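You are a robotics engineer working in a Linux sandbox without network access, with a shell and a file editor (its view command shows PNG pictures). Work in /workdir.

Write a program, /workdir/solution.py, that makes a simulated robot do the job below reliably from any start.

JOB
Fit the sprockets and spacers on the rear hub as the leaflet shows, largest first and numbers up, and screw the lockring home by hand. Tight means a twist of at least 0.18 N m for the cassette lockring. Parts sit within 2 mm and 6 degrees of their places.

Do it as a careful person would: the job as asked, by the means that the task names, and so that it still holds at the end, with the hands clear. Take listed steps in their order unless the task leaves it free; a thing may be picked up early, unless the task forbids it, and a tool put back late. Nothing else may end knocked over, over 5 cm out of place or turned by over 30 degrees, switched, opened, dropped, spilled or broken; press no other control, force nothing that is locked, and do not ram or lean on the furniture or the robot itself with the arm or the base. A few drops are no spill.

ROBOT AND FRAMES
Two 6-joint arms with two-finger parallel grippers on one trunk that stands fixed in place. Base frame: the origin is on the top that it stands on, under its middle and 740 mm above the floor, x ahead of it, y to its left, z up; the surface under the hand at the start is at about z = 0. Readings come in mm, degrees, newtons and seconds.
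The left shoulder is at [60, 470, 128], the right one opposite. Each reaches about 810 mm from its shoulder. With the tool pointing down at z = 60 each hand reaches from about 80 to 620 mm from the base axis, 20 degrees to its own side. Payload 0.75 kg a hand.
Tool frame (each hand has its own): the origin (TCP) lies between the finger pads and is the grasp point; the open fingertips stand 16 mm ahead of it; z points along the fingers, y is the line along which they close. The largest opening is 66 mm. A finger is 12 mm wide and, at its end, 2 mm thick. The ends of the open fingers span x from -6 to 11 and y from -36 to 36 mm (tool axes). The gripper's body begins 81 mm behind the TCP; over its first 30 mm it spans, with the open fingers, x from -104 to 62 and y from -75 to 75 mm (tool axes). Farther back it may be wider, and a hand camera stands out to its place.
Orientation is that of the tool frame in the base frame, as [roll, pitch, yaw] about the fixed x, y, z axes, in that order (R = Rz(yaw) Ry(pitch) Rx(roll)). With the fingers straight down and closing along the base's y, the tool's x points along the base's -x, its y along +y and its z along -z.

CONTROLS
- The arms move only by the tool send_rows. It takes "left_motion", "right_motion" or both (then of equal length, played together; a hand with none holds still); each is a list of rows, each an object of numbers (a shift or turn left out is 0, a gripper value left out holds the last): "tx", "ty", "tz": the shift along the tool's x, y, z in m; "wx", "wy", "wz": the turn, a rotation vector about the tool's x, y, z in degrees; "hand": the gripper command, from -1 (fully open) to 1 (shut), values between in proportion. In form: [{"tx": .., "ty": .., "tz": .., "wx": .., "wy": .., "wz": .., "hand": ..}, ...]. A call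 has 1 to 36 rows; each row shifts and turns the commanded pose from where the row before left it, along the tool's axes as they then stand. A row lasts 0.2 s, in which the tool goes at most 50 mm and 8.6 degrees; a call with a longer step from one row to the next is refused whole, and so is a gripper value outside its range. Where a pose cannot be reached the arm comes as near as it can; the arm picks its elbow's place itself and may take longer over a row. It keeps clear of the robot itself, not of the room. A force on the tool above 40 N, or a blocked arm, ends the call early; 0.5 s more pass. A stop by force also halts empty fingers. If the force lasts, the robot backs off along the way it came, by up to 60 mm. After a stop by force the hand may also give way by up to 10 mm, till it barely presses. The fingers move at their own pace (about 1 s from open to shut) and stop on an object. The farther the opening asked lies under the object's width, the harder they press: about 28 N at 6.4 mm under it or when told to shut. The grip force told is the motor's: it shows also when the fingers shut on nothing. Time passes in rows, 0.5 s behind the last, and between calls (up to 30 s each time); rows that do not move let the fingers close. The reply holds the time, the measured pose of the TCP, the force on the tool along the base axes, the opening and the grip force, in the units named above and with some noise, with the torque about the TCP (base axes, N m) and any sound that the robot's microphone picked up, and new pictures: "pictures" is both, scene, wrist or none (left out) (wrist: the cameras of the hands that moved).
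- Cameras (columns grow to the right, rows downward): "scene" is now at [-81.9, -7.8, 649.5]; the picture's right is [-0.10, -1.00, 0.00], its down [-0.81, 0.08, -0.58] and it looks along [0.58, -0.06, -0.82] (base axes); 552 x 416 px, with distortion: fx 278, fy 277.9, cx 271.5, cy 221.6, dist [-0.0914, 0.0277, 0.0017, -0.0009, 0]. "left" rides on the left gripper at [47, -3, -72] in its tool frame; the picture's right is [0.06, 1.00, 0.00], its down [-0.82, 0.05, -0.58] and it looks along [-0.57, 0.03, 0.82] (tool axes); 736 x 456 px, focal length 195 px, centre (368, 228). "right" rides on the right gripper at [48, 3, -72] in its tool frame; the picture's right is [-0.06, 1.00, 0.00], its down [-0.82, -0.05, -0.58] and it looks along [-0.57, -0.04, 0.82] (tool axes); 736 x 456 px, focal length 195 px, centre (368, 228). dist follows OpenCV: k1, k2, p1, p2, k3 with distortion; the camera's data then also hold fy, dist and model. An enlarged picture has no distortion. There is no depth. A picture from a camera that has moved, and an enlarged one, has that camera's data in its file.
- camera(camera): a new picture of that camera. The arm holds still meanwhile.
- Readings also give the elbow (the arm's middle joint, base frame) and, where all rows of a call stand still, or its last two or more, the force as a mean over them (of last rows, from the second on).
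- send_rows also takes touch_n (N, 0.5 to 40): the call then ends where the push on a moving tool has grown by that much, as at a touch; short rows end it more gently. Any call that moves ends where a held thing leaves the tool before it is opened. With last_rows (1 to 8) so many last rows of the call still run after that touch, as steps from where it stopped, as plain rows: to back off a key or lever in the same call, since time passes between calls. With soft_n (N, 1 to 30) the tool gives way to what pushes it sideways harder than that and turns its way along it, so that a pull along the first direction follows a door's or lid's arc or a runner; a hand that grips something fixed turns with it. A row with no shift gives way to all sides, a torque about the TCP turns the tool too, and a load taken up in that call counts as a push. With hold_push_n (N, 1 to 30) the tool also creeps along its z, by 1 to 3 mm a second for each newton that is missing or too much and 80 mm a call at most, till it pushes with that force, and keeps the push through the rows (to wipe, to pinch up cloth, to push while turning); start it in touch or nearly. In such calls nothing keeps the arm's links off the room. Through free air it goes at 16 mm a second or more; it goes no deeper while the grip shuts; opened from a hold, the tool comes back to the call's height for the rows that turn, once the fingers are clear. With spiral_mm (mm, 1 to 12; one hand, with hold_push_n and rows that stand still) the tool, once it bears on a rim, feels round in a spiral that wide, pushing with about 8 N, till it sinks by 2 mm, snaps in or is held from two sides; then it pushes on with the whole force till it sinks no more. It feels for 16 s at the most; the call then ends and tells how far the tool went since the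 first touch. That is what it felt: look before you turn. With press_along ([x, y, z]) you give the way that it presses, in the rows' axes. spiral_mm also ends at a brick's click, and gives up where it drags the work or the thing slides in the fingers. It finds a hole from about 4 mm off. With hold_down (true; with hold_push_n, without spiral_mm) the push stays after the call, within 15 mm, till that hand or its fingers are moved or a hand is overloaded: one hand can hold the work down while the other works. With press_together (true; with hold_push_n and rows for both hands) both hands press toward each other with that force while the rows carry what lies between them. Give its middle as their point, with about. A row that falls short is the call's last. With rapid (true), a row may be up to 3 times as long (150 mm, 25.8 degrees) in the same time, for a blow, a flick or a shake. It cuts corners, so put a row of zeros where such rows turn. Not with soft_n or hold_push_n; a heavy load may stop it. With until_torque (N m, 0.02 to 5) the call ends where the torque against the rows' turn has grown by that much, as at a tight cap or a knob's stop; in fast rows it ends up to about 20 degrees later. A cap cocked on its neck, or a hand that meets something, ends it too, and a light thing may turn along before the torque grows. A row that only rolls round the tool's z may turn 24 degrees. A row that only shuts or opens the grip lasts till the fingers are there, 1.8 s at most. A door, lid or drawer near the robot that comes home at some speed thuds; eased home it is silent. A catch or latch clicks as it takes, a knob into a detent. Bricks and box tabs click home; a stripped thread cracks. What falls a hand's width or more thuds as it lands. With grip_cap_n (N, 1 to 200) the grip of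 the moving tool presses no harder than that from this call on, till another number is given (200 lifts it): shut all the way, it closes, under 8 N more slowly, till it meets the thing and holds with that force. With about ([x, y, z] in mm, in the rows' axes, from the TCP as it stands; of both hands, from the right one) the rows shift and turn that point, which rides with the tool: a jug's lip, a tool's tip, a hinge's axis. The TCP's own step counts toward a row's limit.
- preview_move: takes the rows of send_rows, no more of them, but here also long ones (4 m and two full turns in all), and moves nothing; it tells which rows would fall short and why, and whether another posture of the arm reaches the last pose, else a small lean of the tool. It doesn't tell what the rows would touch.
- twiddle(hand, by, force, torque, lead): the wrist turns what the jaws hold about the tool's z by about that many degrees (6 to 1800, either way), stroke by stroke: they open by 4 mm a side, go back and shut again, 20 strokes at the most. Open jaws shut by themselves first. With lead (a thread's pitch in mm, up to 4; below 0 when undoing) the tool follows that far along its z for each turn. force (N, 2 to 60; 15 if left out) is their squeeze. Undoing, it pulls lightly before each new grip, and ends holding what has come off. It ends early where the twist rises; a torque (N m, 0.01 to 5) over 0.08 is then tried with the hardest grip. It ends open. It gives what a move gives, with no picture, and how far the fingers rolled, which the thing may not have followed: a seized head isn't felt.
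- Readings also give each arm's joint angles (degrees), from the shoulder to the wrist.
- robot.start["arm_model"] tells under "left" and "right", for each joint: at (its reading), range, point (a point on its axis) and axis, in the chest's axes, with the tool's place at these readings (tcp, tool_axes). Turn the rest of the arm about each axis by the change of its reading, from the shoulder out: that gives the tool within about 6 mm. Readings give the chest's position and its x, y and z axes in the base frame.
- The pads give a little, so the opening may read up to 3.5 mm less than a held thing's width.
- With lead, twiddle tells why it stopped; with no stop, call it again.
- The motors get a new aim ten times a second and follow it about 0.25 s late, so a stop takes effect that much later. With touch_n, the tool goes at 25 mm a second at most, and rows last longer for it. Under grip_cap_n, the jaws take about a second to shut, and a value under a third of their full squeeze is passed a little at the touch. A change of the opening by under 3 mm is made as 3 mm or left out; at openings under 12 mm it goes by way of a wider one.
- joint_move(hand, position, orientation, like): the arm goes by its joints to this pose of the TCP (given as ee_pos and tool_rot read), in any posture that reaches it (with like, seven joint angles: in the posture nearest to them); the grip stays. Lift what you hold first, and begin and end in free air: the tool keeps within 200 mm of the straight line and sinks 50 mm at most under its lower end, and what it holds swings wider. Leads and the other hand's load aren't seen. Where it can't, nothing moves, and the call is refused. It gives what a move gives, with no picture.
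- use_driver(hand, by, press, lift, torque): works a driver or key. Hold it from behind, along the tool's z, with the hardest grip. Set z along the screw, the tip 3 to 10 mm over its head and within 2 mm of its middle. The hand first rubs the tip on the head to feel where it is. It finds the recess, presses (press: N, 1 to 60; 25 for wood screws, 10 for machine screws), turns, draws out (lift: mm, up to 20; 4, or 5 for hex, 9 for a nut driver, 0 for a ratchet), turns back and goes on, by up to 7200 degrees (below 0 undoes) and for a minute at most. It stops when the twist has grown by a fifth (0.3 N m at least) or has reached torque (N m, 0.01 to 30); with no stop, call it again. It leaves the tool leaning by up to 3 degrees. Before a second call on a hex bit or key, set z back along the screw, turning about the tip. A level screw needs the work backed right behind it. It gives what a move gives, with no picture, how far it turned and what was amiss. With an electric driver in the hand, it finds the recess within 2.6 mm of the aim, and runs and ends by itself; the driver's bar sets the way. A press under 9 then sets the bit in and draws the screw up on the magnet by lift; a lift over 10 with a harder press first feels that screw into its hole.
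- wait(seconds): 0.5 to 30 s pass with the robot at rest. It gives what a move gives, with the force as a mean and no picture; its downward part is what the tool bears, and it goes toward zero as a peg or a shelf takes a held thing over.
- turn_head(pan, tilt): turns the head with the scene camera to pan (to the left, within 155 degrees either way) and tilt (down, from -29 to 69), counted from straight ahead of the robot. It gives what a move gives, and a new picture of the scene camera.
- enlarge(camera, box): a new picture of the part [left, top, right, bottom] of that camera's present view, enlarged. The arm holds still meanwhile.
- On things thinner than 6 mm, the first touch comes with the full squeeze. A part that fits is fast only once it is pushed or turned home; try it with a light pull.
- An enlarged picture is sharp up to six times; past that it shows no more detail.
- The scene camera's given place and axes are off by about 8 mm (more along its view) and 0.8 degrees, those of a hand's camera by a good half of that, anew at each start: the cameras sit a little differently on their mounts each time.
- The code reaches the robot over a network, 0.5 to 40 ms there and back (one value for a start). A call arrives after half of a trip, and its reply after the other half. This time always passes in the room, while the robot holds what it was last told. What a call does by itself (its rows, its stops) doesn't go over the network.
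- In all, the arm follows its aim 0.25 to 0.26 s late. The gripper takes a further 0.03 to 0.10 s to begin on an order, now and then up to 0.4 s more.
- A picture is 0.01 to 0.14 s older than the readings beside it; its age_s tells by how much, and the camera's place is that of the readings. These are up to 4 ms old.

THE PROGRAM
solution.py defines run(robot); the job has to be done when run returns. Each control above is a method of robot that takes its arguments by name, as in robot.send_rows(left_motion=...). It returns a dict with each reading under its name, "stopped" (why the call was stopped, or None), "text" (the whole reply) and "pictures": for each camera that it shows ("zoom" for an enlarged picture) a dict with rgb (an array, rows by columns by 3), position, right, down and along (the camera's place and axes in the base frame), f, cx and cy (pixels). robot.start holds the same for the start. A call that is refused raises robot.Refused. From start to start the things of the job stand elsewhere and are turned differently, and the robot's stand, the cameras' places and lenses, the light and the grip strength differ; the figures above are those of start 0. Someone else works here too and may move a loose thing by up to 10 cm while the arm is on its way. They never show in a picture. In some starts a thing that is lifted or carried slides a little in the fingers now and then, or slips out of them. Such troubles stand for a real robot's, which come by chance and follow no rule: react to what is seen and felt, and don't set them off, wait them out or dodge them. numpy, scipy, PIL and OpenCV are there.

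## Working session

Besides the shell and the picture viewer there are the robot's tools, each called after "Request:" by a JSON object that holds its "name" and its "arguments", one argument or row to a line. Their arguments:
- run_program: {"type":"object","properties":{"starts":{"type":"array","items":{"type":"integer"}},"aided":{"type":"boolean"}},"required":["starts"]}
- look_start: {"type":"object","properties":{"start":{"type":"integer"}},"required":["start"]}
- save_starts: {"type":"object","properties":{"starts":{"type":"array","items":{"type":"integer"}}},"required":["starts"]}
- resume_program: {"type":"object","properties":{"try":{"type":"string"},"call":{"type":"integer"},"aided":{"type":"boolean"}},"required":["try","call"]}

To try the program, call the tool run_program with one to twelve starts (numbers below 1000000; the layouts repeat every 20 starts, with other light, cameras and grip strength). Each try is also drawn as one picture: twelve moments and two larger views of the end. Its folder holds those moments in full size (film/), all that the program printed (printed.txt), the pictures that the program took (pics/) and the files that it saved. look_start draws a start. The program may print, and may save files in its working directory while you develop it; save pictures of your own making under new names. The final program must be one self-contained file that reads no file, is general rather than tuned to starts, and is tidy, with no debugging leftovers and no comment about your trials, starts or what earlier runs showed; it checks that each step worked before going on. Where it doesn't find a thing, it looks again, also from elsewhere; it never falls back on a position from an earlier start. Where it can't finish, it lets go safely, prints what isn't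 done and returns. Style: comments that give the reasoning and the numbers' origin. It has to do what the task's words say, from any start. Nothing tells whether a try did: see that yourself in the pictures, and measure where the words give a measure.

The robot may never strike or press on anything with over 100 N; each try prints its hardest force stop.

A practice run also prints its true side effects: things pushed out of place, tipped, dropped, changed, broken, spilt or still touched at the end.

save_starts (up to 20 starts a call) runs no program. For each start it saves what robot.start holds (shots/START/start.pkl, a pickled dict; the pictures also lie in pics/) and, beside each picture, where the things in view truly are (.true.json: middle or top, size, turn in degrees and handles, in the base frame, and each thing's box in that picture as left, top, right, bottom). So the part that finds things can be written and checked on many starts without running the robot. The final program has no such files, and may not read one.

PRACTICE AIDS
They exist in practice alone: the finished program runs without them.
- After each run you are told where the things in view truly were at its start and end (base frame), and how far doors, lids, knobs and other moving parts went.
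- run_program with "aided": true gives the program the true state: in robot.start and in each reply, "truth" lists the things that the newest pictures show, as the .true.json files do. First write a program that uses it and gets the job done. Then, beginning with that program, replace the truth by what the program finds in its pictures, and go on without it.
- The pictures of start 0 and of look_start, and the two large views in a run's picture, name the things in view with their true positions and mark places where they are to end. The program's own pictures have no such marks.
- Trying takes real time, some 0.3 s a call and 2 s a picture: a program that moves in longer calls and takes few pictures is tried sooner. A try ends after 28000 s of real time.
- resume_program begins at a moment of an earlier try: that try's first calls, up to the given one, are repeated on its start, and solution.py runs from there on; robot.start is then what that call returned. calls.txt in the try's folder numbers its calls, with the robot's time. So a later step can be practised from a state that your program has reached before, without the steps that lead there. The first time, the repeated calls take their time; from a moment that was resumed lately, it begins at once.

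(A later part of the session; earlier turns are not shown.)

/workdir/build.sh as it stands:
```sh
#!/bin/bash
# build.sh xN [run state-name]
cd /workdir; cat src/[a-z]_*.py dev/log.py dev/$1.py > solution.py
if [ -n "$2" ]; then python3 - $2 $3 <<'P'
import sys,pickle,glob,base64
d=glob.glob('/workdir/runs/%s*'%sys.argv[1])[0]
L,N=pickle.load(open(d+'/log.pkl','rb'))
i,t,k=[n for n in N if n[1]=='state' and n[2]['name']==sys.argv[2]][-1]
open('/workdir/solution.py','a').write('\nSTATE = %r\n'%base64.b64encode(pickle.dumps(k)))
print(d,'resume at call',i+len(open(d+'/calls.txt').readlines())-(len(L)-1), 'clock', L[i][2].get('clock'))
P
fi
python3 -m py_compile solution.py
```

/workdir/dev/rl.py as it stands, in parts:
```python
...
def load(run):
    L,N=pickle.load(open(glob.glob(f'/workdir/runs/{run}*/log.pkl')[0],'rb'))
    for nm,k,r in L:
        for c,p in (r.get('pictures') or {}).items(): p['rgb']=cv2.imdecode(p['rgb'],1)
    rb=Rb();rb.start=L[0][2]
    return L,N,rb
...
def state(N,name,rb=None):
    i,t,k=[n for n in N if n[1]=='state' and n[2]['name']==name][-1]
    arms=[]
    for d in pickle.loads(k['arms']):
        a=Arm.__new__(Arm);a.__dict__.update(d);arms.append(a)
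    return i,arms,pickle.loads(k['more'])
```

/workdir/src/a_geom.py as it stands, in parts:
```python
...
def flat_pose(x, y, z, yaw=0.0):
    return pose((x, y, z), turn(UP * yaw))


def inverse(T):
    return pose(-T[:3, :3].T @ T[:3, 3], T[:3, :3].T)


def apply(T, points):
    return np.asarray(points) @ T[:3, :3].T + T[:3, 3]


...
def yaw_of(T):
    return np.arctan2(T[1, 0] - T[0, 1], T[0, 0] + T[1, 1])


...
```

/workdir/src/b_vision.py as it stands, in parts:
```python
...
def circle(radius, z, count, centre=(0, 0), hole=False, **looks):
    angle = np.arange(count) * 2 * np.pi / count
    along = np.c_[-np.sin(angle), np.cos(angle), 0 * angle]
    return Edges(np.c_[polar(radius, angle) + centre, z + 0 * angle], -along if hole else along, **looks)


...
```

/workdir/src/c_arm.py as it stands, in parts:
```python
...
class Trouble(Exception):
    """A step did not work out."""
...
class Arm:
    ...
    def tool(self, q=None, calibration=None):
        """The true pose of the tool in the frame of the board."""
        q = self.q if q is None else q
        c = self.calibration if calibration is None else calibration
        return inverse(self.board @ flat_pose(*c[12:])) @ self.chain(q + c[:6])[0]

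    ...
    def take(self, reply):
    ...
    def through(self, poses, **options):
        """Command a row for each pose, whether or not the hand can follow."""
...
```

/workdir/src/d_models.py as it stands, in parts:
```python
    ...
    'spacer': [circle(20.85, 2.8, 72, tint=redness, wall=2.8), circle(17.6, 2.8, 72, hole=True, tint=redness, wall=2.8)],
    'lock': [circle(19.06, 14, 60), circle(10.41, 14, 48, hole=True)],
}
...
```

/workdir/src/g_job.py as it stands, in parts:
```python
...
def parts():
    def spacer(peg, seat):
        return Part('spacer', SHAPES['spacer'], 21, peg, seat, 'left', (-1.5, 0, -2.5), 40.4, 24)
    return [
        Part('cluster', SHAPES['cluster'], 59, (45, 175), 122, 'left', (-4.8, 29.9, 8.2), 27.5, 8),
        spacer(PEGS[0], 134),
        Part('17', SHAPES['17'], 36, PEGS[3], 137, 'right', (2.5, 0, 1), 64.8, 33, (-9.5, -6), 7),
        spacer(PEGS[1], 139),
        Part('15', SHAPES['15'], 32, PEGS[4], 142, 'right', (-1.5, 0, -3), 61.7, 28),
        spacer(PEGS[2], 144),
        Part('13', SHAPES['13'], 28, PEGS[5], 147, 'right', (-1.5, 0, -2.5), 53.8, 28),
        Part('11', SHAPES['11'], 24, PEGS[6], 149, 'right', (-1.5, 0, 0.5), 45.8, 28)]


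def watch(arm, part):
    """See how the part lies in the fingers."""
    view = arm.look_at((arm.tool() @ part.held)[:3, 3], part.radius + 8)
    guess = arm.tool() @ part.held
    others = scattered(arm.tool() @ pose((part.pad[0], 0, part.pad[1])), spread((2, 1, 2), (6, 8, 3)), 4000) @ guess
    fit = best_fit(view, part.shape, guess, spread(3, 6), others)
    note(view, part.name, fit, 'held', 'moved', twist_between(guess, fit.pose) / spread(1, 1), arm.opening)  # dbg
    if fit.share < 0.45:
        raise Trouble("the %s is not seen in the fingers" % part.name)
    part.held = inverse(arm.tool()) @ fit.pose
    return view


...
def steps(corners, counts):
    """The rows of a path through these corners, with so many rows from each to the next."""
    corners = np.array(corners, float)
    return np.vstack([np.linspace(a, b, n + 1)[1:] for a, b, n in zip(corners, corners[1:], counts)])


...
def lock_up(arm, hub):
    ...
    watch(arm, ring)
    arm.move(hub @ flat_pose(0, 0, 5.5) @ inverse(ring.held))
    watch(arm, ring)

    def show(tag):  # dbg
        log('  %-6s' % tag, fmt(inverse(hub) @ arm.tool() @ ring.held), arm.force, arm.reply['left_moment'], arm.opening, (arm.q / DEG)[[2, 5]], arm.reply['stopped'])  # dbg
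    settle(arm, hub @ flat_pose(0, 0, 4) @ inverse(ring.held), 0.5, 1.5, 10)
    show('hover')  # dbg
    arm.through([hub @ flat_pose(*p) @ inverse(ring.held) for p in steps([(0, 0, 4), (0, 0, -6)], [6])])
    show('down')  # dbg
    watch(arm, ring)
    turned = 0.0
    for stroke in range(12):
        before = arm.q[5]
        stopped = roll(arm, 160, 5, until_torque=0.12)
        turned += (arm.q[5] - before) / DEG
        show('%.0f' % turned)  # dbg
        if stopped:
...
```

```bash
cd /workdir && python3 - <<'P'
s=open('src/d_models.py').read()
s=s.replace("[circle(19.06, 14, 60), circle(10.41, 14, 48, hole=True)]","[circle(19.6, 13.4, 60), circle(10.5, 13.5, 48, hole=True)]")
open('src/d_models.py','w').write(s)
s=open('src/g_job.py').read()
s=s.replace("(2.5, 0, 1), 64.8, 33, (-9.5, -6), 7)","(4.0, 0, 1), 64.8, 35, (-8.4, -3), 7)")
s=s.replace("""    if fit.share < 0.45:
        raise Trouble("the %s is not seen in the fingers" % part.name)
    part.held = inverse(arm.tool()) @ fit.pose
""","""    if fit.share > 0.45:
        spin = 0.0 if part.keyed else yaw_of(inverse(fit.pose) @ guess)
        part.held = inverse(arm.tool()) @ fit.pose @ flat_pose(0, 0, 0, spin)
    elif abs(arm.opening - part.width) > 2.5:
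        raise Trouble("the %s is not seen in the fingers" % part.name)
""")
s=s.replace("""    arm.through([hub @ flat_pose(*p) @ inverse(ring.held) for p in steps([(0, 0, 4), (0, 0, -6)], [6])])
""","""    arm.through([hub @ flat_pose(*p) @ inverse(ring.held) for p in steps([(0, 0, 4), (0, 0, -5)], [18])])
""")
open('src/g_job.py','w').write(s)
P
./build.sh none
```

```text
(no output)
```

Request:
{"name": "run_program", "arguments": {
  "starts": [3,5,7,10,11,15],
  "aided": true
}}

```text
start 3: the program ran to its end; ended at 168 s after 86 calls; force stops 0; side effects: cs cluster is still touched; picture: runs/028_start3/film.png
truly, at the start (base frame, mm): sprocket cluster middle [285.0, 195.0, 54.0], turned -90.0 degrees; spacer ring middle [160.0, 245.0, 50.0], turned -90.0 degrees; seventeen-tooth sprocket middle [300.0, -195.0, 49.0], turned -90.0 degrees; spacer ring middle [160.0, 177.0, 50.0], turned -90.0 degrees; fifteen-tooth sprocket middle [175.0, -95.0, 49.0], turned -90.0 degrees; spacer ring middle [160.0, 109.0, 50.0], turned -90.0 degrees; thirteen-tooth sprocket middle [295.0, -90.0, 49.0], turned -90.0 degrees; collared sprocket middle [175.0, -190.0, 51.0], turned -90.0 degrees; cassette lockring middle [158.0, 20.0, 37.0], turned -90.0 degrees; rear hub middle [270.0, 20.0, 92.0], turned -90.0 degrees; cassette work board middle [240.0, 20.0, 26.0], turned -90.0 degrees; cassette leaflet middle [532.0, 59.0, 133.0], turned -91.0 degrees
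truly, at the end (base frame, mm): sprocket cluster middle [270.0, 20.0, 162.0], turned -77.0 degrees; spacer ring middle [160.0, 245.0, 50.0], turned -90.0 degrees; seventeen-tooth sprocket middle [300.0, -195.0, 49.0], turned -90.0 degrees; spacer ring middle [160.0, 177.0, 50.0], turned -90.0 degrees; fifteen-tooth sprocket middle [175.0, -95.0, 49.0], turned -90.0 degrees; spacer ring middle [160.0, 109.0, 50.0], turned -90.0 degrees; thirteen-tooth sprocket middle [295.0, -90.0, 49.0], turned -90.0 degrees; collared sprocket middle [175.0, -190.0, 51.0], turned -90.0 degrees; cassette lockring middle [158.0, 20.0, 37.0], turned -90.0 degrees; rear hub middle [270.0, 19.0, 92.0], turned -90.0 degrees; cassette work board middle [240.0, 20.0, 26.0], turned -90.0 degrees; cassette leaflet middle [532.0, 59.0, 133.0], turned -91.0 degrees; spares tin middle [560.0, -465.0, 28.0], turned -96.0 degrees
 86 TROUBLE the cluster does not go on

start 5: the program ran to its end; ended at 526 s after 321 calls; force stops 0; side effects: none; picture: runs/028_start5/film.png
truly, at the start (base frame, mm): sprocket cluster middle [285.0, 195.0, 54.0], turned -90.0 degrees; spacer ring middle [160.0, 245.0, 50.0], turned -90.0 degrees; seventeen-tooth sprocket middle [300.0, -195.0, 49.0], turned -90.0 degrees; spacer ring middle [160.0, 177.0, 50.0], turned -90.0 degrees; fifteen-tooth sprocket middle [175.0, -95.0, 49.0], turned -90.0 degrees; spacer ring middle [160.0, 109.0, 50.0], turned -90.0 degrees; thirteen-tooth sprocket middle [295.0, -90.0, 49.0], turned -90.0 degrees; collared sprocket middle [175.0, -190.0, 51.0], turned -90.0 degrees; cassette lockring middle [158.0, 20.0, 37.0], turned -90.0 degrees; rear hub middle [270.0, 20.0, 92.0], turned -90.0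 degrees; cassette leaflet middle [502.0, 49.0, 133.0], turned -89.0 degrees; cassette work board middle [240.0, 20.0, 26.0], turned -90.0 degrees
truly, at the end (base frame, mm): sprocket cluster middle [270.0, 21.0, 128.0], turned -89.0 degrees; spacer ring middle [270.0, 21.0, 145.0], turned -109.0 degrees; seventeen-tooth sprocket middle [271.0, 21.0, 138.0], turned -90.0 degrees; spacer ring middle [271.0, 21.0, 140.0], turned -110.0 degrees; fifteen-tooth sprocket middle [270.0, 21.0, 143.0], turned -90.0 degrees; spacer ring middle [271.0, 21.0, 135.0], turned -109.0 degrees; thirteen-tooth sprocket middle [270.0, 21.0, 147.0], turned -89.0 degrees; collared sprocket middle [271.0, 21.0, 151.0], turned -89.0 degrees; cassette lockring middle [271.0, 21.0, 158.0], turned -33.0 degrees; rear hub middle [271.0, 21.0, 92.0], turned -90.0 degrees; cassette work board middle [240.0, 20.0, 26.0], turned -90.0 degrees; cassette leaflet middle [502.0, 49.0, 133.0], turned -89.0 degrees; spares tin middle [560.0, -465.0, 28.0], turned -96.0 degrees; abrasives box middle [560.0, 505.0, 35.0], turned -86.0 degrees
321 DONE

start 7: the program ran to its end; ended at 227 s after 128 calls; force stops 0; side effects: cs hub is still touched; picture: runs/028_start7/film.png
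truly, at the start (base frame, mm): sprocket cluster middle [285.0, 195.0, 54.0], turned -90.0 degrees; spacer ring middle [160.0, 245.0, 50.0], turned -90.0 degrees; seventeen-tooth sprocket middle [300.0, -195.0, 49.0], turned -90.0 degrees; spacer ring middle [160.0, 177.0, 50.0], turned -90.0 degrees; fifteen-tooth sprocket middle [175.0, -95.0, 49.0], turned -90.0 degrees; spacer ring middle [160.0, 109.0, 50.0], turned -90.0 degrees; thirteen-tooth sprocket middle [295.0, -90.0, 49.0], turned -90.0 degrees; collared sprocket middle [175.0, -190.0, 51.0], turned -90.0 degrees; cassette lockring middle [158.0, 20.0, 37.0], turned -90.0 degrees; rear hub middle [270.0, 20.0, 92.0], turned -90.0 degrees; cassette leaflet middle [531.0, -76.0, 133.0], turned -95.0 degrees; cassette work board middle [240.0, 20.0, 26.0], turned -90.0 degrees
truly, at the end (base frame, mm): sprocket cluster middle [270.0, 21.0, 128.0], turned -90.0 degrees; spacer ring middle [160.0, 245.0, 50.0], turned -90.0 degrees; seventeen-tooth sprocket middle [195.0, -36.0, 36.0], turned -167.0 degrees; spacer ring middle [160.0, 177.0, 50.0], turned -90.0 degrees; fifteen-tooth sprocket middle [175.0, -95.0, 49.0], turned -90.0 degrees; spacer ring middle [270.0, 21.0, 135.0], turned -114.0 degrees; thirteen-tooth sprocket middle [295.0, -90.0, 49.0], turned -90.0 degrees; collared sprocket middle [175.0, -190.0, 51.0], turned -90.0 degrees; cassette lockring middle [158.0, 21.0, 37.0], turned -90.0 degrees; rear hub middle [270.0, 21.0, 92.0], turned -90.0 degrees; cassette work board middle [240.0, 20.0, 26.0], turned -90.0 degrees; cassette leaflet middle [531.0, -76.0, 133.0], turned -95.0 degrees; abrasives box middle [560.0, 505.0, 35.0], turned -86.0 degrees
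128 TROUBLE the right arm was stopped: stopped in row 3 (right hand): the held thing left the tool; the commanded pose is now the measured one

start 10: the program ran to its end; ended at 496 s after 296 calls; force stops 0; side effects: none; picture: runs/028_start10/film.png
truly, at the start (base frame, mm): sprocket cluster middle [285.0, 195.0, 54.0], turned -90.0 degrees; spacer ring middle [160.0, 245.0, 50.0], turned -90.0 degrees; seventeen-tooth sprocket middle [300.0, -195.0, 49.0], turned -90.0 degrees; spacer ring middle [160.0, 177.0, 50.0], turned -90.0 degrees; fifteen-tooth sprocket middle [175.0, -95.0, 49.0], turned -90.0 degrees; spacer ring middle [160.0, 109.0, 50.0], turned -90.0 degrees; thirteen-tooth sprocket middle [295.0, -90.0, 49.0], turned -90.0 degrees; collared sprocket middle [175.0, -190.0, 51.0], turned -90.0 degrees; cassette lockring middle [158.0, 20.0, 37.0], turned -90.0 degrees; rear hub middle [270.0, 20.0, 92.0], turned -90.0 degrees; cassette leaflet middle [530.0, -65.0, 133.0], turned -80.0 degrees; cassette work board middle [240.0, 20.0, 26.0], turned -90.0 degrees
truly, at the end (base frame, mm): sprocket cluster middle [270.0, 20.0, 128.0], turned -90.0 degrees; spacer ring middle [270.0, 20.0, 145.0], turned -111.0 degrees; seventeen-tooth sprocket middle [270.0, 20.0, 138.0], turned -90.0 degrees; spacer ring middle [270.0, 20.0, 140.0], turned -111.0 degrees; fifteen-tooth sprocket middle [270.0, 20.0, 143.0], turned -89.0 degrees; spacer ring middle [271.0, 19.0, 135.0], turned -111.0 degrees; thirteen-tooth sprocket middle [271.0, 20.0, 147.0], turned -89.0 degrees; collared sprocket middle [270.0, 20.0, 151.0], turned -90.0 degrees; cassette lockring middle [270.0, 20.0, 158.0], turned -29.0 degrees; rear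 hub middle [270.0, 20.0, 92.0], turned -90.0 degrees; cassette work board middle [240.0, 20.0, 26.0], turned -90.0 degrees; cassette leaflet middle [530.0, -65.0, 133.0], turned -80.0 degrees; spares tin middle [560.0, -465.0, 28.0], turned -96.0 degrees; abrasives box middle [560.0, 505.0, 35.0], turned -86.0 degrees
296 DONE

start 11: the program ran to its end; ended at 159 s after 83 calls; force stops 0; side effects: cs cluster is still touched; picture: runs/028_start11/film.png
truly, at the start (base frame, mm): sprocket cluster middle [285.0, 245.0, 54.0], turned -90.0 degrees; spacer ring middle [160.0, 295.0, 50.0], turned -90.0 degrees; seventeen-tooth sprocket middle [300.0, -145.0, 49.0], turned -90.0 degrees; spacer ring middle [160.0, 227.0, 50.0], turned -90.0 degrees; fifteen-tooth sprocket middle [175.0, -45.0, 49.0], turned -90.0 degrees; spacer ring middle [160.0, 159.0, 50.0], turned -90.0 degrees; thirteen-tooth sprocket middle [295.0, -40.0, 49.0], turned -90.0 degrees; collared sprocket middle [175.0, -140.0, 51.0], turned -90.0 degrees; cassette lockring middle [158.0, 70.0, 37.0], turned -90.0 degrees; rear hub middle [270.0, 70.0, 92.0], turned -90.0 degrees; cassette work board middle [240.0, 70.0, 26.0], turned -90.0 degrees; cassette leaflet middle [535.0, 35.0, 133.0], turned -85.0 degrees
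truly, at the end (base frame, mm): sprocket cluster middle [268.0, 71.0, 162.0], turned -91.0 degrees; spacer ring middle [160.0, 295.0, 50.0], turned -90.0 degrees; seventeen-tooth sprocket middle [300.0, -145.0, 49.0], turned -90.0 degrees; spacer ring middle [160.0, 227.0, 50.0], turned -90.0 degrees; fifteen-tooth sprocket middle [175.0, -45.0, 49.0], turned -90.0 degrees; spacer ring middle [160.0, 159.0, 50.0], turned -90.0 degrees; thirteen-tooth sprocket middle [295.0, -40.0, 49.0], turned -90.0 degrees; collared sprocket middle [175.0, -140.0, 51.0], turned -90.0 degrees; cassette lockring middle [158.0, 70.0, 37.0], turned -90.0 degrees; rear hub middle [270.0, 70.0, 92.0], turned -89.0 degrees; cassette work board middle [240.0, 70.0, 26.0], turned -90.0 degrees; cassette leaflet middle [535.0, 35.0, 133.0], turned -85.0 degrees; spares tin middle [560.0, -415.0, 28.0], turned -96.0 degrees
 83 TROUBLE the cluster does not go on

start 15: the program ran to its end; ended at 241 s after 140 calls; force stops 0; side effects: cs is still touched; picture: runs/028_start15/film.png
truly, at the start (base frame, mm): sprocket cluster middle [385.0, 195.0, 54.0], turned -90.0 degrees; spacer ring middle [260.0, 245.0, 50.0], turned -90.0 degrees; seventeen-tooth sprocket middle [400.0, -195.0, 49.0], turned -90.0 degrees; spacer ring middle [260.0, 177.0, 50.0], turned -90.0 degrees; fifteen-tooth sprocket middle [275.0, -95.0, 49.0], turned -90.0 degrees; spacer ring middle [260.0, 109.0, 50.0], turned -90.0 degrees; thirteen-tooth sprocket middle [395.0, -90.0, 49.0], turned -90.0 degrees; collared sprocket middle [275.0, -190.0, 51.0], turned -90.0 degrees; cassette lockring middle [258.0, 20.0, 37.0], turned -90.0 degrees; rear hub middle [370.0, 20.0, 92.0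], turned -90.0 degrees; cassette work board middle [340.0, 20.0, 26.0], turned -90.0 degrees; cassette leaflet middle [658.0, -58.0, 133.0], turned -92.0 degrees
truly, at the end (base frame, mm): sprocket cluster middle [370.0, 20.0, 128.0], turned -90.0 degrees; spacer ring middle [260.0, 245.0, 50.0], turned -90.0 degrees; seventeen-tooth sprocket middle [370.0, 21.0, 164.0], turned -90.0 degrees; spacer ring middle [260.0, 177.0, 50.0], turned -90.0 degrees; fifteen-tooth sprocket middle [275.0, -95.0, 49.0], turned -90.0 degrees; spacer ring middle [370.0, 20.0, 135.0], turned -102.0 degrees; thirteen-tooth sprocket middle [395.0, -90.0, 49.0], turned -90.0 degrees; collared sprocket middle [275.0, -190.0, 51.0], turned -90.0 degrees; cassette lockring middle [258.0, 20.0, 37.0], turned -90.0 degrees; rear hub middle [370.0, 20.0, 92.0], turned -90.0 degrees; cassette work board middle [340.0, 20.0, 26.0], turned -90.0 degrees; cassette leaflet middle [658.0, -58.0, 133.0], turned -92.0 degrees
140 TROUBLE the 17 does not go on
```

```bash
cd /workdir; sed -n '/== lock/,$p' runs/028_start5/lines.txt | cut -c1-140; echo; tail -n 24 runs/028_start10/lines.txt | cut -c1-140
```

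```text
280 == lock
283  located  [-81.49 -0.09 29.91 | -0.2 0.1 -0.0] sh 0.86
294  held     [-80.71 2.04 153.92 | 1.0 0.6 -4.8] sh 0.82 moved [ 0.1  -1.4   0.26  0.44  0.14 -3.79] 37.8
296  held     [28.44 -1.30 159.30 | -0.4 0.5 -0.2] sh 0.76 moved [ 0.06 -0.05 -0.15 -0.32 -0.08  0.  ] 37.8
298   hover  [-0.01 -0.06 2.83 | 0.1 0.1 0.2] [ 4.8 -9.1  2.8] [0.09, 0.14, -0.02] 37.8 [58.34 76.93] None
299   down   [-0.27 -0.07 0.07 | -0.5 -0.3 0.0] [ 4.9 -8.7  5.9] [0.19, 0.2, -0.05] 37.7 [60.21 76.86] None
300  held     [29.93 0.52 153.06 | -0.6 -0.2 0.0] sh 0.84 moved [ 0.01  0.01 -0.03 -0.    0.07  0.  ] 37.7
301   25     [-0.18 -0.65 -1.82 | -0.9 -0.2 25.3] [ 1.5 -1.8 -0.5] [0.07, 0.12, 0.06] 37.7 [ 60.78 102.24] stopped in row 8 (left hand): the
302   tight  [-0.11 -0.67 -1.83 | -0.9 -0.1 27.0] [ 1.8 -4.1  0.7] [0.19, 0.01, -0.09] 37.7 [ 60.75 103.9 ] None
303   tight  [-0.09 -0.68 -1.83 | -0.9 -0.1 29.2] [-0.4  1.5 -2.3] [-0.03, -0.03, -0.16] 37.7 [ 60.73 106.11] None
304   tight  [-0.46 -1.27 -1.83 | -1.1 -0.0 31.8] [ 2.4 -6.1  2.6] [0.28, 0.08, -0.28] 37.7 [ 60.81 108.76] None
305   tight  [-0.75 -1.16 -2.02 | -1.1 0.0 36.4] [-0.7  3.2 -3.4] [-0.13, -0.02, 0.0] 37.6 [ 60.8  113.49] None
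306   tight  [-0.65 -1.32 -1.93 | -1.1 0.1 39.0] [ 1.5 -3.1  0.8] [0.15, -0.02, -0.05] 37.6 [ 60.8  116.06] None
307   tight  [-0.58 -1.35 -2.05 | -1.2 0.3 42.1] [ 2.1 -6.2  4.1] [0.21, -0.01, 0.0] 37.6 [ 60.8  119.11] None
308   tight  [-0.24 -1.59 -0.74 | -1.2 0.3 45.3] [ 0.6 -2.7  0.3] [0.1, 0.02, -0.05] 37.6 [ 60.46 122.31] None
309   tight  [-0.11 -1.61 -0.34 | -1.3 0.3 48.0] [-1.2  0.9 -1.4] [-0.24, -0.06, -0.02] 37.6 [ 60.4 125. ] None
310   tight  [0.04 -1.75 -0.23 | -1.4 0.3 51.3] [-2.4  3.8 -3. ] [-0.21, -0.05, 0.03] 37.6 [ 60.39 128.31] None
311   tight  [0.14 -1.76 -0.24 | -1.4 0.4 54.4] [ 0.4  0.2 -1.3] [-0.15, 0.02, -0.02] 37.6 [ 60.34 131.38] None
312   tight  [0.28 -1.79 -0.23 | -1.4 0.5 57.3] [ 0.2  0.7 -1.8] [-0.1, -0.01, 0.0] 37.6 [ 60.38 134.27] None
313   tight  [0.34 -1.89 -0.22 | -1.4 0.4 60.3] [-0.1  0.4 -1. ] [-0.13, -0.03, -0.03] 37.6 [ 60.31 137.31] None
314   tight  [0.43 -1.91 -0.23 | -1.5 0.5 63.3] [-0.7  1.3 -1.2] [-0.17, 0.03, -0.03] 37.6 [ 60.27 140.27] None
315   tight  [0.48 -1.70 -0.12 | -1.5 0.5 66.2] [ 1.5 -4.8  1. ] [0.0, 0.08, -0.04] 37.6 [ 60.28 143.18] None
319  HOME     [30.75 1.28 151.04 | 0.0 0.7 0.0] sh 0.66
321 DONE

256 == lock
259  located  [-81.63 -0.20 30.14 | -0.1 0.3 -0.0] sh 0.87
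267  held     [-82.93 0.09 155.85 | 0.7 0.1 0.5] sh 0.76 moved [ 0.46 -0.77  0.51  0.22 -0.5  -0.  ] 37.6
269  held     [29.73 0.20 158.59 | -0.5 1.0 0.3] sh 0.82 moved [-0.18 -0.06  0.02 -0.21  0.7   0.  ] 37.6
273   hover  [-1.04 -0.43 3.26 | 0.2 -0.1 -0.2] [ 2.  -5.2 -1.1] [0.14, 0.11, -0.03] 37.6 [58.75 76.79] None
274   down   [0.06 -1.27 0.38 | -0.6 -0.1 -0.0] [ 1.2 -4.   0.1] [0.06, 0.0, 0.01] 37.6 [60.09 76.76] None
275  held     [29.74 -0.85 153.45 | -0.7 -0.1 -0.1] sh 0.81 moved [-0.04 -0.02  0.07 -0.08  0.06  0.  ] 37.6
276   21     [-0.45 -1.82 -1.46 | -0.9 0.2 20.6] [-2.4  6.7 -2.2] [-0.24, -0.04, 0.03] 37.6 [60.53 97.4 ] stopped in row 7 (left hand): the 
277   tight  [-0.13 -1.87 -1.36 | -1.0 0.3 23.1] [-0.4  0.9 -0.8] [-0.11, 0.0, 0.0] 37.6 [60.5  99.86] None
278   tight  [-0.04 -1.81 -1.34 | -1.0 0.2 26.0] [ 0.6 -1.7 -0.1] [-0.11, 0.05, 0.01] 37.6 [ 60.59 102.79] None
279   tight  [-0.25 -1.81 -1.24 | -1.0 0.3 29.1] [-1.6  5.3 -3.6] [-0.23, -0.03, 0.0] 37.6 [ 60.42 105.89] None
280   tight  [-0.36 -1.89 -1.16 | -1.1 0.4 31.7] [-1.7  3.6 -2. ] [-0.17, -0.14, 0.02] 37.6 [ 60.55 108.45] None
281   tight  [-0.19 -2.01 -1.15 | -1.1 0.4 35.0] [-1.7  3.  -0.8] [-0.14, 0.04, 0.01] 37.6 [ 60.45 111.76] None
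282   tight  [-0.04 -2.02 -1.04 | -1.0 0.4 38.1] [-1.2  3.5 -1.3] [-0.11, 0.02, 0.01] 37.6 [ 60.36 114.87] None
283   tight  [0.14 -2.16 -0.94 | -1.1 0.4 40.8] [-1.8  3.7 -1.6] [-0.1, 0.02, -0.04] 37.6 [ 60.33 117.68] None
284   tight  [0.17 -2.21 -0.94 | -1.2 0.5 44.2] [-1.6  3.6 -1. ] [-0.12, 0.04, 0.0] 37.6 [ 60.38 121.06] None
285   tight  [0.31 -2.12 -0.74 | -1.2 0.5 47.0] [-0.9  3.4 -1.4] [-0.03, 0.06, -0.03] 37.6 [ 60.3  123.84] None
286   tight  [0.11 -2.26 -0.65 | -1.2 0.7 49.6] [-0.5  0.1 -0.5] [-0.02, -0.11, -0.01] 37.6 [ 60.3  126.42] None
287   tight  [0.43 -2.27 -0.73 | -1.2 0.5 52.9] [ 0.5 -2.8  0.4] [0.08, 0.1, -0.03] 37.6 [ 60.3  129.76] None
288   tight  [0.48 -2.29 -0.73 | -1.3 0.6 56.1] [ 1.7 -3.2  0.8] [0.04, 0.11, -0.03] 37.6 [ 60.29 132.95] None
289   tight  [0.62 -2.30 -0.73 | -1.3 0.7 59.0] [ 0.1 -1.7 -0.4] [-0.05, 0.08, 0.03] 37.6 [ 60.26 135.82] None
290   tight  [0.71 -2.44 -0.83 | -1.4 0.6 62.3] [ 2.2 -5.1  1.4] [0.15, 0.12, -0.05] 37.6 [ 60.36 139.14] None
294  HOME     [29.81 0.47 148.57 | 0.3 -0.0 -0.0] sh 0.17
296 DONE
```

```bash
cd /workdir && for s in 3 11; do sed -n '/== cluster/,$p' runs/028_start$s/lines.txt | head -21| cut -c1-125; done; for s in 7 15; do sed -n '/== 17/,$p' runs/028_start$s/lines.txt | head -21| cut -c1-125; done
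```

```text
 32 == cluster headings -30 -30 preferred -30
 35  located  [45.24 175.02 48.71 | -0.1 -0.3 0.1] sh 0.80
 42  held     [45.40 173.82 50.28 | -4.4 -0.5 -4.1] sh 0.47 moved [ 0.23 -1.08  2.09 -4.4  -0.51 -4.12] 26.7
 42    tip corner [ 8.73 29.11  8.45]
 45  held     [40.74 174.47 176.01 | -4.4 0.0 -4.5] sh 0.48 moved [-0.01 -0.03 -0.24  0.06  0.04  0.03] 26.7
 48  held     [29.09 0.15 165.72 | -4.1 -8.2 0.0] sh 0.49 moved [-0.    0.03  0.08  0.13 -0.07 -0.02] 26.7
 48  hub      [28.33 0.14 153.00 | -0.0 -0.0 -0.1] sh 0.26
 49   down   [-2.09 -0.13 -0.00 | -0.5 -9.6 -0.1] [ 1.16 -2.8   8.9 ]
 50   slide  [-1.68 -0.29 -0.05 | -0.2 -9.4 -0.6] [-10.32   7.66   4.4 ]
 51   level  [0.79 -0.24 -0.40 | -0.5 -0.5 -0.5] [-10.02   7.14   2.6 ]
 52   push   [0.85 -0.25 -0.64 | -0.3 -0.7 -0.4] [ 0.67 -0.77  9.8 ]
 53  held     [29.74 -0.21 153.04 | 0.5 3.3 -0.6] sh 0.51 moved [-0.77  0.31  0.54  1.07  3.65 -0.19] 26.7
 56  held     [27.75 0.19 161.20 | -4.1 -7.9 0.3] sh 0.50 moved [ 0.16 -0.02 -0.21  0.31 -0.23  0.2 ] 26.7
 56  hub      [29.00 -0.40 153.00 | -0.0 -0.0 -0.0] sh 0.47
 57   down   [-2.19 -0.33 0.04 | -0.2 -9.2 -0.1] [-0.72 -0.76  6.6 ]
 58   slide  [-1.96 -0.32 0.05 | -0.1 -9.3 -0.7] [-4.88  2.84  4.7 ]
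 59   level  [-0.48 -0.48 0.29 | -0.3 -0.9 -0.4] [-8.77  7.17 -0.3 ]
 60   push   [-0.53 -0.50 0.29 | -0.3 -0.9 -0.5] [-0.33 -1.23  7.8 ]
 61  held     [29.18 0.06 153.02 | -0.6 -0.4 -0.5] sh 0.49 moved [-0.07  0.03 -0.    0.04  0.22 -0.06] 26.7
 64  held     [27.95 1.60 162.65 | -4.4 -7.6 -0.1] sh 0.51 moved [ 0.01 -0.01  0.    0.04 -0.03  0.01] 26.7
 64  hub      [29.21 -0.27 153.01 | -0.0 0.0 -0.0] sh 0.53
 32 == cluster headings -26 -26 preferred -26
 35  located  [45.27 174.96 48.60 | 0.0 -0.1 0.0] sh 0.75
 39  held     [44.97 175.56 49.01 | -0.7 -0.1 -1.1] sh 0.73 moved [-0.33  0.58  1.11 -0.84 -0.14 -1.03] 27.4
 39    tip corner [ 8.79 28.14  7.16]
 42  held     [42.46 177.90 174.11 | -0.5 -0.1 -1.2] sh 0.71 moved [-0.02 -0.07 -0.21 -0.1  -0.01  0.06] 27.4
 45  held     [28.39 0.68 164.31 | -3.7 -8.2 -0.2] sh 0.74 moved [ 0.04  0.03  0.05  0.08  0.   -0.04] 27.4
 45  hub      [29.60 -0.24 153.00 | -0.0 0.0 0.1] sh 0.44
 46   down   [-1.51 -0.10 0.21 | -0.3 -9.5 0.5] [-0.14 -0.4   8.9 ]
 47   slide  [-0.70 0.09 -0.26 | -0.4 -9.4 -0.1] [-9.19  7.49  2.9 ]
 48   level  [-0.92 -0.26 -1.00 | -0.4 -0.4 -0.3] [-9.42  6.6   2.8 ]
 49   push   [-0.78 -0.22 -1.14 | -0.3 -0.7 -0.3] [-4.64  3.28  5.1 ]
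 50  held     [29.49 -0.17 152.75 | -4.1 -5.7 -0.9] sh 0.72 moved [ 0.29 -0.37  0.58 -3.53 -5.26 -0.61] 27.6
 53  held     [28.13 0.42 153.40 | -3.5 -6.7 -0.3] sh 0.71 moved [ 0.38 -0.41 -0.32 -0.87  0.62  0.58] 27.4
 53  hub      [27.80 0.44 153.00 | -0.0 0.0 0.0] sh 0.15
 54   down   [-0.96 -0.06 0.47 | 0.1 -9.3 -0.2] [ 3.03 -2.29  0.1 ]
 55   slide  [-0.82 0.00 0.46 | 0.1 -9.4 -0.2] [-5.63  2.79 -2.2 ]
 56   level  [-0.49 -0.13 2.46 | -0.4 -0.9 0.4] [-9.47  5.57 -4.8 ]
 57   push   [-0.53 -0.24 2.37 | -0.5 -0.8 0.3] [-0.58  0.05 -0.2 ]
 58  held     [29.96 -0.22 154.17 | -0.7 -2.7 0.1] sh 0.75 moved [ 0.36  0.06 -1.43 -0.07 -2.25 -0.21] 27.4
 61  held     [28.55 0.64 171.69 | -4.7 -8.5 0.4] sh 0.69 moved [ 0.06 -0.05  0.03  0.07  0.05  0.06] 27.4
 61  hub      [29.73 0.49 153.00 | 0.0 0.0 0.1] sh 0.30
104 == 17 headings 24 24 preferred 32
107  located  [59.79 -215.55 48.91 | 0.0 -0.1 -0.0] sh 0.98
116  held     [58.54 -216.08 51.64 | -9.2 -0.0 2.1] sh 0.92 moved [-1.03 -0.64  3.66 -9.32 -0.08  2.07] 64.2
116    tip corner [ 18.85   9.98 -13.85]
119  held     [57.36 -215.81 178.84 | -9.5 -0.5 1.8] sh 0.79 moved [-0.13 -0.08  0.06 -0.21 -0.57 -0.13] 64.2
122  held     [26.65 -0.97 164.73 | 1.8 -8.3 -0.7] sh 0.84 moved [-0.35 -0.47  1.24 -2.2  -0.05 -0.95] 63.3
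122  hub      [29.59 0.10 153.00 | -0.0 -0.0 0.3] sh 0.64
123   down   [-1.32 -0.40 -0.05 | 0.1 -9.6 -0.2] [-1.39 -0.92  5.9 ]
124   slide  [-0.26 -0.03 -0.46 | -0.1 -9.7 0.0] [-7.33 -5.53  5.9 ]
125   level  [1.86 -0.01 1.54 | -0.7 -1.2 1.1] [-6.35 -6.28  6.7 ]
126   push   [1.95 0.00 1.76 | -0.5 -1.1 0.9] [-3.36 -5.19  2.9 ]
127  held     [29.83 0.53 153.78 | -2.0 -5.3 2.0] sh 0.81 moved [-1.64 -0.32 -1.07 -2.08 -4.14  1.22] 61.8
128 TROUBLE the right arm was stopped: stopped in row 3 (right hand): the held thing left the tool; the commanded pose is now
 82 == 17 headings 13 13 preferred 21
 85  located  [60.33 -214.83 48.36 | 0.1 0.0 -0.1] sh 0.96
 96  held     [58.94 -215.61 50.61 | 0.3 3.0 1.9] sh 0.86 moved [-1.07 -0.44  2.99  0.32  3.12  1.87] 65.3
 96    tip corner [ 22.11   3.89 -11.77]
 99  held     [54.55 -213.99 177.62 | 0.1 4.4 2.3] sh 0.84 moved [ 0.04 -0.01 -0.06  0.2   0.69 -0.  ] 65.3
102  held     [26.47 -0.01 167.20 | 4.7 -10.0 2.1] sh 0.77 moved [-1.92 -0.24  1.77  2.67 -1.12  2.06] 64.7
102  hub      [30.03 -0.15 153.01 | 0.0 -0.0 -0.1] sh 0.69
103   down   [-1.84 -0.03 -0.01 | -0.0 -9.6 -0.1] [-0.72  2.63  8.5 ]
104   slide  [-0.09 -0.04 -0.90 | -0.2 -9.5 0.3] [-2.02  0.58  7.3 ]
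105   level  [0.00 0.07 -0.83 | -0.1 -0.5 0.2] [ -9.63 -11.31   3.5 ]
106   push   [0.58 -0.19 -1.59 | 0.1 -0.7 0.3] [-1.98 -1.9   5.  ]
107  held     [28.93 -0.28 152.57 | 1.4 -5.3 0.8] sh 0.82 moved [-1.03 -0.07  1.48  1.19 -4.64  0.44] 64.3
110  held     [27.17 -0.76 160.22 | 1.4 -8.7 -0.0] sh 0.83 moved [ 0.01  0.01 -0.05 -0.13  0.13 -0.03] 64.3
110  hub      [30.09 -0.15 153.01 | -0.0 -0.0 0.1] sh 0.64
111   down   [-1.50 0.06 -0.43 | -0.4 -9.5 0.3] [2.28 4.91 6.6 ]
112   slide  [-0.31 0.02 -0.42 | -0.2 -9.1 0.2] [0.44 4.52 4.8 ]
113   level  [0.94 0.52 1.07 | 0.6 -0.8 -0.4] [-6.12 -7.71 -0.5 ]
114   push   [0.17 0.33 0.77 | 0.6 -0.5 -0.5] [-1.24 -2.69 -0.1 ]
115  held     [29.58 0.22 154.11 | 1.0 1.4 -0.3] sh 0.74 moved [-0.26  0.03  0.6   0.28  1.68  0.2 ] 64.3
118  held     [26.90 0.83 164.13 | 2.1 -8.7 -0.1] sh 0.80 moved [ 0.03 -0.   -0.   -0.06  0.11  0.01] 64.3
118  hub      [30.17 0.26 153.01 | -0.0 -0.0 -0.0] sh 0.65
```

```bash
cd /workdir && cat > dev/stat.py <<'P'
import sys,glob,re
for d in sorted(sum([glob.glob(f'/workdir/runs/{r}*') for r in sys.argv[1:]],[])):
    T=open(d+'/lines.txt').read(); out=[]
    for b in T.split('== ')[1:]:
        name=b.split()[0]; mv=[[float(x) for x in m.split()] for m in re.findall(r'moved \[([^\]]*)\]',b)]
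        n=b.count(' down '); z=re.findall(r'push +\[\S+ \S+ (\S+)',b)
        sl=max([max(map(abs,m[:3])) for m in mv[1:3]] or [0])
        out.append('%s:%d(%s)%s'%(name[:2],n,z[-1][:4] if z else '','!%.1f'%sl if sl>.9 else ''))
    print(d[14:],' '.join(out),T.strip().split('\n')[-1][4:40])
P
python3 dev/stat.py 026 028; for s in 026_start1 026_start2 026_start9 028_start5 028_start10; do sed -n '/== 17/,$p' runs/$s/lines.txt | sed -n '3p;6p' | cut -c1-125; done
```

```text
026_start0 cl:2(-2.5) sp:1(-6.5) 17:5(0.07)!2.0 TROUBLE the 17 does not go on
026_start1 cl:1(-5.7) sp:1(-6.7) 17:1(-5.0) sp:1(-8.0) 15:1(-3.9) sp:1(-5.3) 13:1(-4.8) 11:2(-3.4) lo:0() TROUBLE the lock is not seen in the 
026_start2 cl:1(-6.4) sp:1(-8.4) 17:1(-3.4) sp:1(-6.1) 15:1(-6.2) sp:1(-5.0) 13:1(-5.2) 11:1(-3.8) lo:0() TROUBLE the lockring is not where it
026_start6 cl:1(-5.2) sp:1(-6.9) TROUBLE the spacer is not seen in th
026_start8 cl:2(-5.5) sp:1(-8.5) 17:1(-3.6) sp:1(-8.4) TROUBLE the spacer is not seen in th
026_start9 cl:1(-5.7) sp:1(-7.3) 17:1(-5.5) sp:1(-9.8) 15:2(-4.2) sp:1(-5.5) 13:1(-6.0) 11:1(-3.8) lo:0() TROUBLE the left arm was stopped: st
028_start10 cl:2(-4.5)!2.7 sp:1(-6.2) 17:2(-4.4) sp:1(-7.3) 15:1(-7.4) sp:1(-5.7) 13:1(-3.8) 11:1(-4.2)!1.0 lo:1() DONE
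028_start11 cl:5(-0.3) TROUBLE the cluster does not go on
028_start15 cl:1(-7.1) sp:1(-7.9) 17:5(4.97)!1.9 TROUBLE the 17 does not go on
028_start3 cl:5(0.29) TROUBLE the cluster does not go on
028_start5 cl:2(-5.6) sp:1(-8.0) 17:3(-3.6) sp:1(-8.0) 15:1(-6.3) sp:1(-6.1) 13:2(-5.6) 11:1(-3.7) lo:1() DONE
028_start7 cl:4(-2.5) sp:1(-8.3) 17:1(1.76)!1.2 TROUBLE the right arm was stopped: s
 97  held     [58.62 -215.10 48.49 | -0.1 -0.0 -0.7] sh 0.95 moved [-1.6  -0.64  0.43 -0.04  0.01 -0.75] 64.7
103  held     [26.69 -0.69 164.60 | 3.9 -8.1 0.4] sh 0.85 moved [ 0.    0.02 -0.03 -0.24 -0.27  0.03] 64.7
 97  held     [58.98 -215.84 49.14 | 0.1 -0.1 -0.3] sh 0.95 moved [-0.93 -0.31  1.13  0.07 -0.19 -0.19] 65.0
103  held     [27.20 -0.75 162.96 | 4.2 -7.8 0.2] sh 0.76 moved [-0.02  0.   -0.02 -0.23 -0.21  0.01] 65.0
 92  held     [58.68 -215.75 48.59 | 0.2 0.1 -0.6] sh 0.95 moved [-0.92 -0.78  0.66  0.1   0.12 -0.65] 65.0
 98  held     [27.70 -0.04 164.15 | 3.7 -8.4 0.3] sh 0.84 moved [ 0.02 -0.01 -0.01 -0.27 -0.11  0.06] 65.0
103  held     [59.28 -214.69 48.38 | 0.1 0.0 -0.6] sh 0.89 moved [-0.4   0.41  0.2   0.06  0.01 -0.67] 64.9
109  held     [28.31 0.08 165.41 | 3.2 -8.7 0.1] sh 0.78 moved [-0.    0.01 -0.05 -0.12 -0.22 -0.  ] 64.8
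100  held     [58.22 -215.78 48.68 | -0.1 -0.1 -1.7] sh 0.93 moved [-1.22 -0.59  0.73 -0.03 -0.12 -1.69] 65.2
106  held     [29.22 0.77 164.95 | 3.4 -8.6 -0.2] sh 0.80 moved [-0.03  0.01 -0.06 -0.15 -0.16 -0.01] 64.4
```

```bash
cd /workdir && sed -n '/== cluster/,$p' runs/028_start10/lines.txt | sed -n '2,7p' | cut -c1-125;  sed -n '/== 11/,$p' runs/028_start10/lines.txt | sed -n '2,6p' | cut -c1-125; cat > /tmp/t.py <<'P'
exec(open('/workdir/dev/rl.py').read())
for run,a,b in (('028_start7',107,122),('028_start15',85,102),('028_start5',94,109)):
    L,N,rb=load(run); i,(A,_),k=state(N,'cal'); print(run)
    for j in range(a,b+1):
        nm,kk,r=L[j]
        if nm=='send_rows':
            A.take(r); print(j,len(kk['right_motion']),apply(A.tool(),(-8.4,0,-3)),A.force,A.opening,r['right_gripper_force'])
P
python3 /tmp/t.py
```

```text
 35  located  [45.31 175.09 47.88 | -0.1 0.3 0.0] sh 0.85
 39  held     [44.08 175.72 47.79 | -0.2 0.3 -1.8] sh 0.78 moved [-1.01  0.71 -0.05 -0.2   0.39 -1.85] 27.4
 39    tip corner [ 9.7  27.84  7.18]
 42  held     [46.18 175.32 173.82 | -3.3 -6.8 5.9] sh 0.74 moved [ 2.67 -1.56 -1.29 -3.31 -7.35  7.15] 26.6
 45  held     [27.72 1.50 162.30 | -4.1 -7.9 -0.1] sh 0.78 moved [ 0.02  0.02 -0.01 -0.   -0.07 -0.  ] 26.6
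 45  hub      [31.14 0.19 153.01 | -0.0 0.0 0.1] sh 0.41
230  located  [-65.05 -210.23 47.82 | -0.0 -0.1 -0.0] sh 0.74
237  held     [-65.11 -210.41 47.89 | -0.2 -0.0 -0.0] sh 0.75 moved [-0.02 -0.2  -0.09 -0.14  0.03 -0.03] 45.7
237    tip corner [-0.66 -0.59  0.05]
240  held     [-66.46 -211.70 175.35 | 2.1 -2.3 0.4] sh 0.59 moved [ 0.99  0.68 -0.92  2.11 -2.44  0.32] 45.7
243  held     [28.13 0.79 164.25 | 4.8 -7.5 -0.2] sh 0.71 moved [-0.03  0.03  0.12 -0.15  0.22 -0.01] 45.7
028_start7
108 3 [  68.25 -210.72   68.33] [-1.5 -3.6  1.9] 66.0 0.0
109 3 [  69.76 -210.92   67.78] [ 2.3  4.5 -0.5] 66.0 0.0
110 6 [  70.72 -210.64   50.14] [-0.5  1.2  2.2] 66.0 0.0
111 3 [  70.06 -211.02   48.99] [-1.1 -1.2  1.6] 66.0 0.0
112 4 [  64.74 -213.27   51.02] [ 3.6  2.8 -3. ] 66.0 0.1
113 3 [  63.79 -213.87   50.32] [2.1 2.5 1.6] 66.0 0.1
114 3 [  62.59 -214.81   48.12] [-0.1 -1.8  1.9] 66.0 0.1
115 9 [  62.35 -214.36   48.22] [-0.2 -2.5  1.5] 64.2 26.4
117 6 [  61.16 -214.22   71.32] [ 1.1  0.7 -4.6] 64.2 25.8
118 8 [  61.15 -214.23  175.43] [-0.1  1.3 -5.1] 64.2 26.1
120 14 [ 32.47   0.77 172.38] [-0.4 -6.2 -1.7] 63.3 23.8
121 4 [ 31.41   2.02 161.01] [-0.5  1.   2.1] 63.3 23.4
028_start15
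86 3 [  71.2  -213.44   67.03] [-3.9 -4.   1. ] 65.9 0.0
87 3 [  71.9  -211.99   67.97] [ 1.4  2.2 -1.3] 65.9 0.2
88 3 [  71.6  -211.68   70.73] [ 2.8  1.4 -3.3] 65.9 0.1
89 3 [  71.48 -212.23   70.57] [ 0.4  0.6 -0.5] 65.9 0.1
90 6 [  70.99 -213.38   48.81] [1.  0.4 2.7] 65.9 0.0
91 3 [  71.11 -212.39   48.79] [-0.4 -0.4  3.2] 65.9 0.1
92 4 [  65.28 -214.44   49.2 ] [ 5.9  5.8 -2.9] 65.9 0.1
93 3 [  65.1  -214.56   49.19] [ 8.   6.7 -2.2] 65.9 0.2
94 3 [  64.68 -214.52   49.  ] [ 2.4  0.8 -3.7] 65.9 0.7
95 9 [  64.62 -214.31   49.82] [ 1.  -0.3  0.5] 65.3 19.6
97 6 [  61.13 -214.17   72.57] [ 0.1 -1.1 -4.2] 65.3 19.4
98 8 [  60.08 -213.08  176.46] [ 0.5  1.  -4.4] 65.3 19.1
100 14 [ 33.31   0.85 174.48] [-3.5 -8.1 -2.1] 64.7 18.2
101 4 [ 34.76   1.15 166.12] [0.2 1.7 2.6] 64.7 18.5
028_start5
94 3 [  71.4  -210.74   70.54] [ 2.8  4.1 -3.6] 66.0 0.2
95 3 [  70.08 -212.38   68.86] [ 0.4  1.1 -0.5] 66.0 0.0
96 3 [  69.2  -211.44   67.72] [-1.9 -4.1  0. ] 66.0 0.1
97 5 [  71.49 -209.99   49.37] [-0.4  1.   3.2] 66.0 0.1
98 3 [  70.15 -210.43   48.13] [ 2.   3.5 -0.7] 66.0 0.0
99 4 [  64.61 -213.41   51.33] [ 3.6  4.  -3.5] 66.0 0.0
100 3 [  63.9  -212.98   50.24] [0.  0.2 2.9] 66.0 0.1
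101 3 [  63.99 -212.9    50.12] [-1.5 -0.5  6.6] 66.0 0.1
102 9 [  64.09 -212.67   50.2 ] [0.  0.5 8.6] 64.9 32.1
104 6 [  63.25 -213.18   72.56] [ 1.1  0.9 -5.2] 64.9 32.8
105 8 [  61.42 -214.74  177.03] [ 0.7  0.6 -4.4] 64.8 32.3
107 14 [ 32.87   2.5  176.2 ] [-1.4 -8.1 -1.6] 64.8 32.8
108 4 [ 32.36   1.88 168.11] [-0.1  1.5  1.7] 64.8 32.4
```

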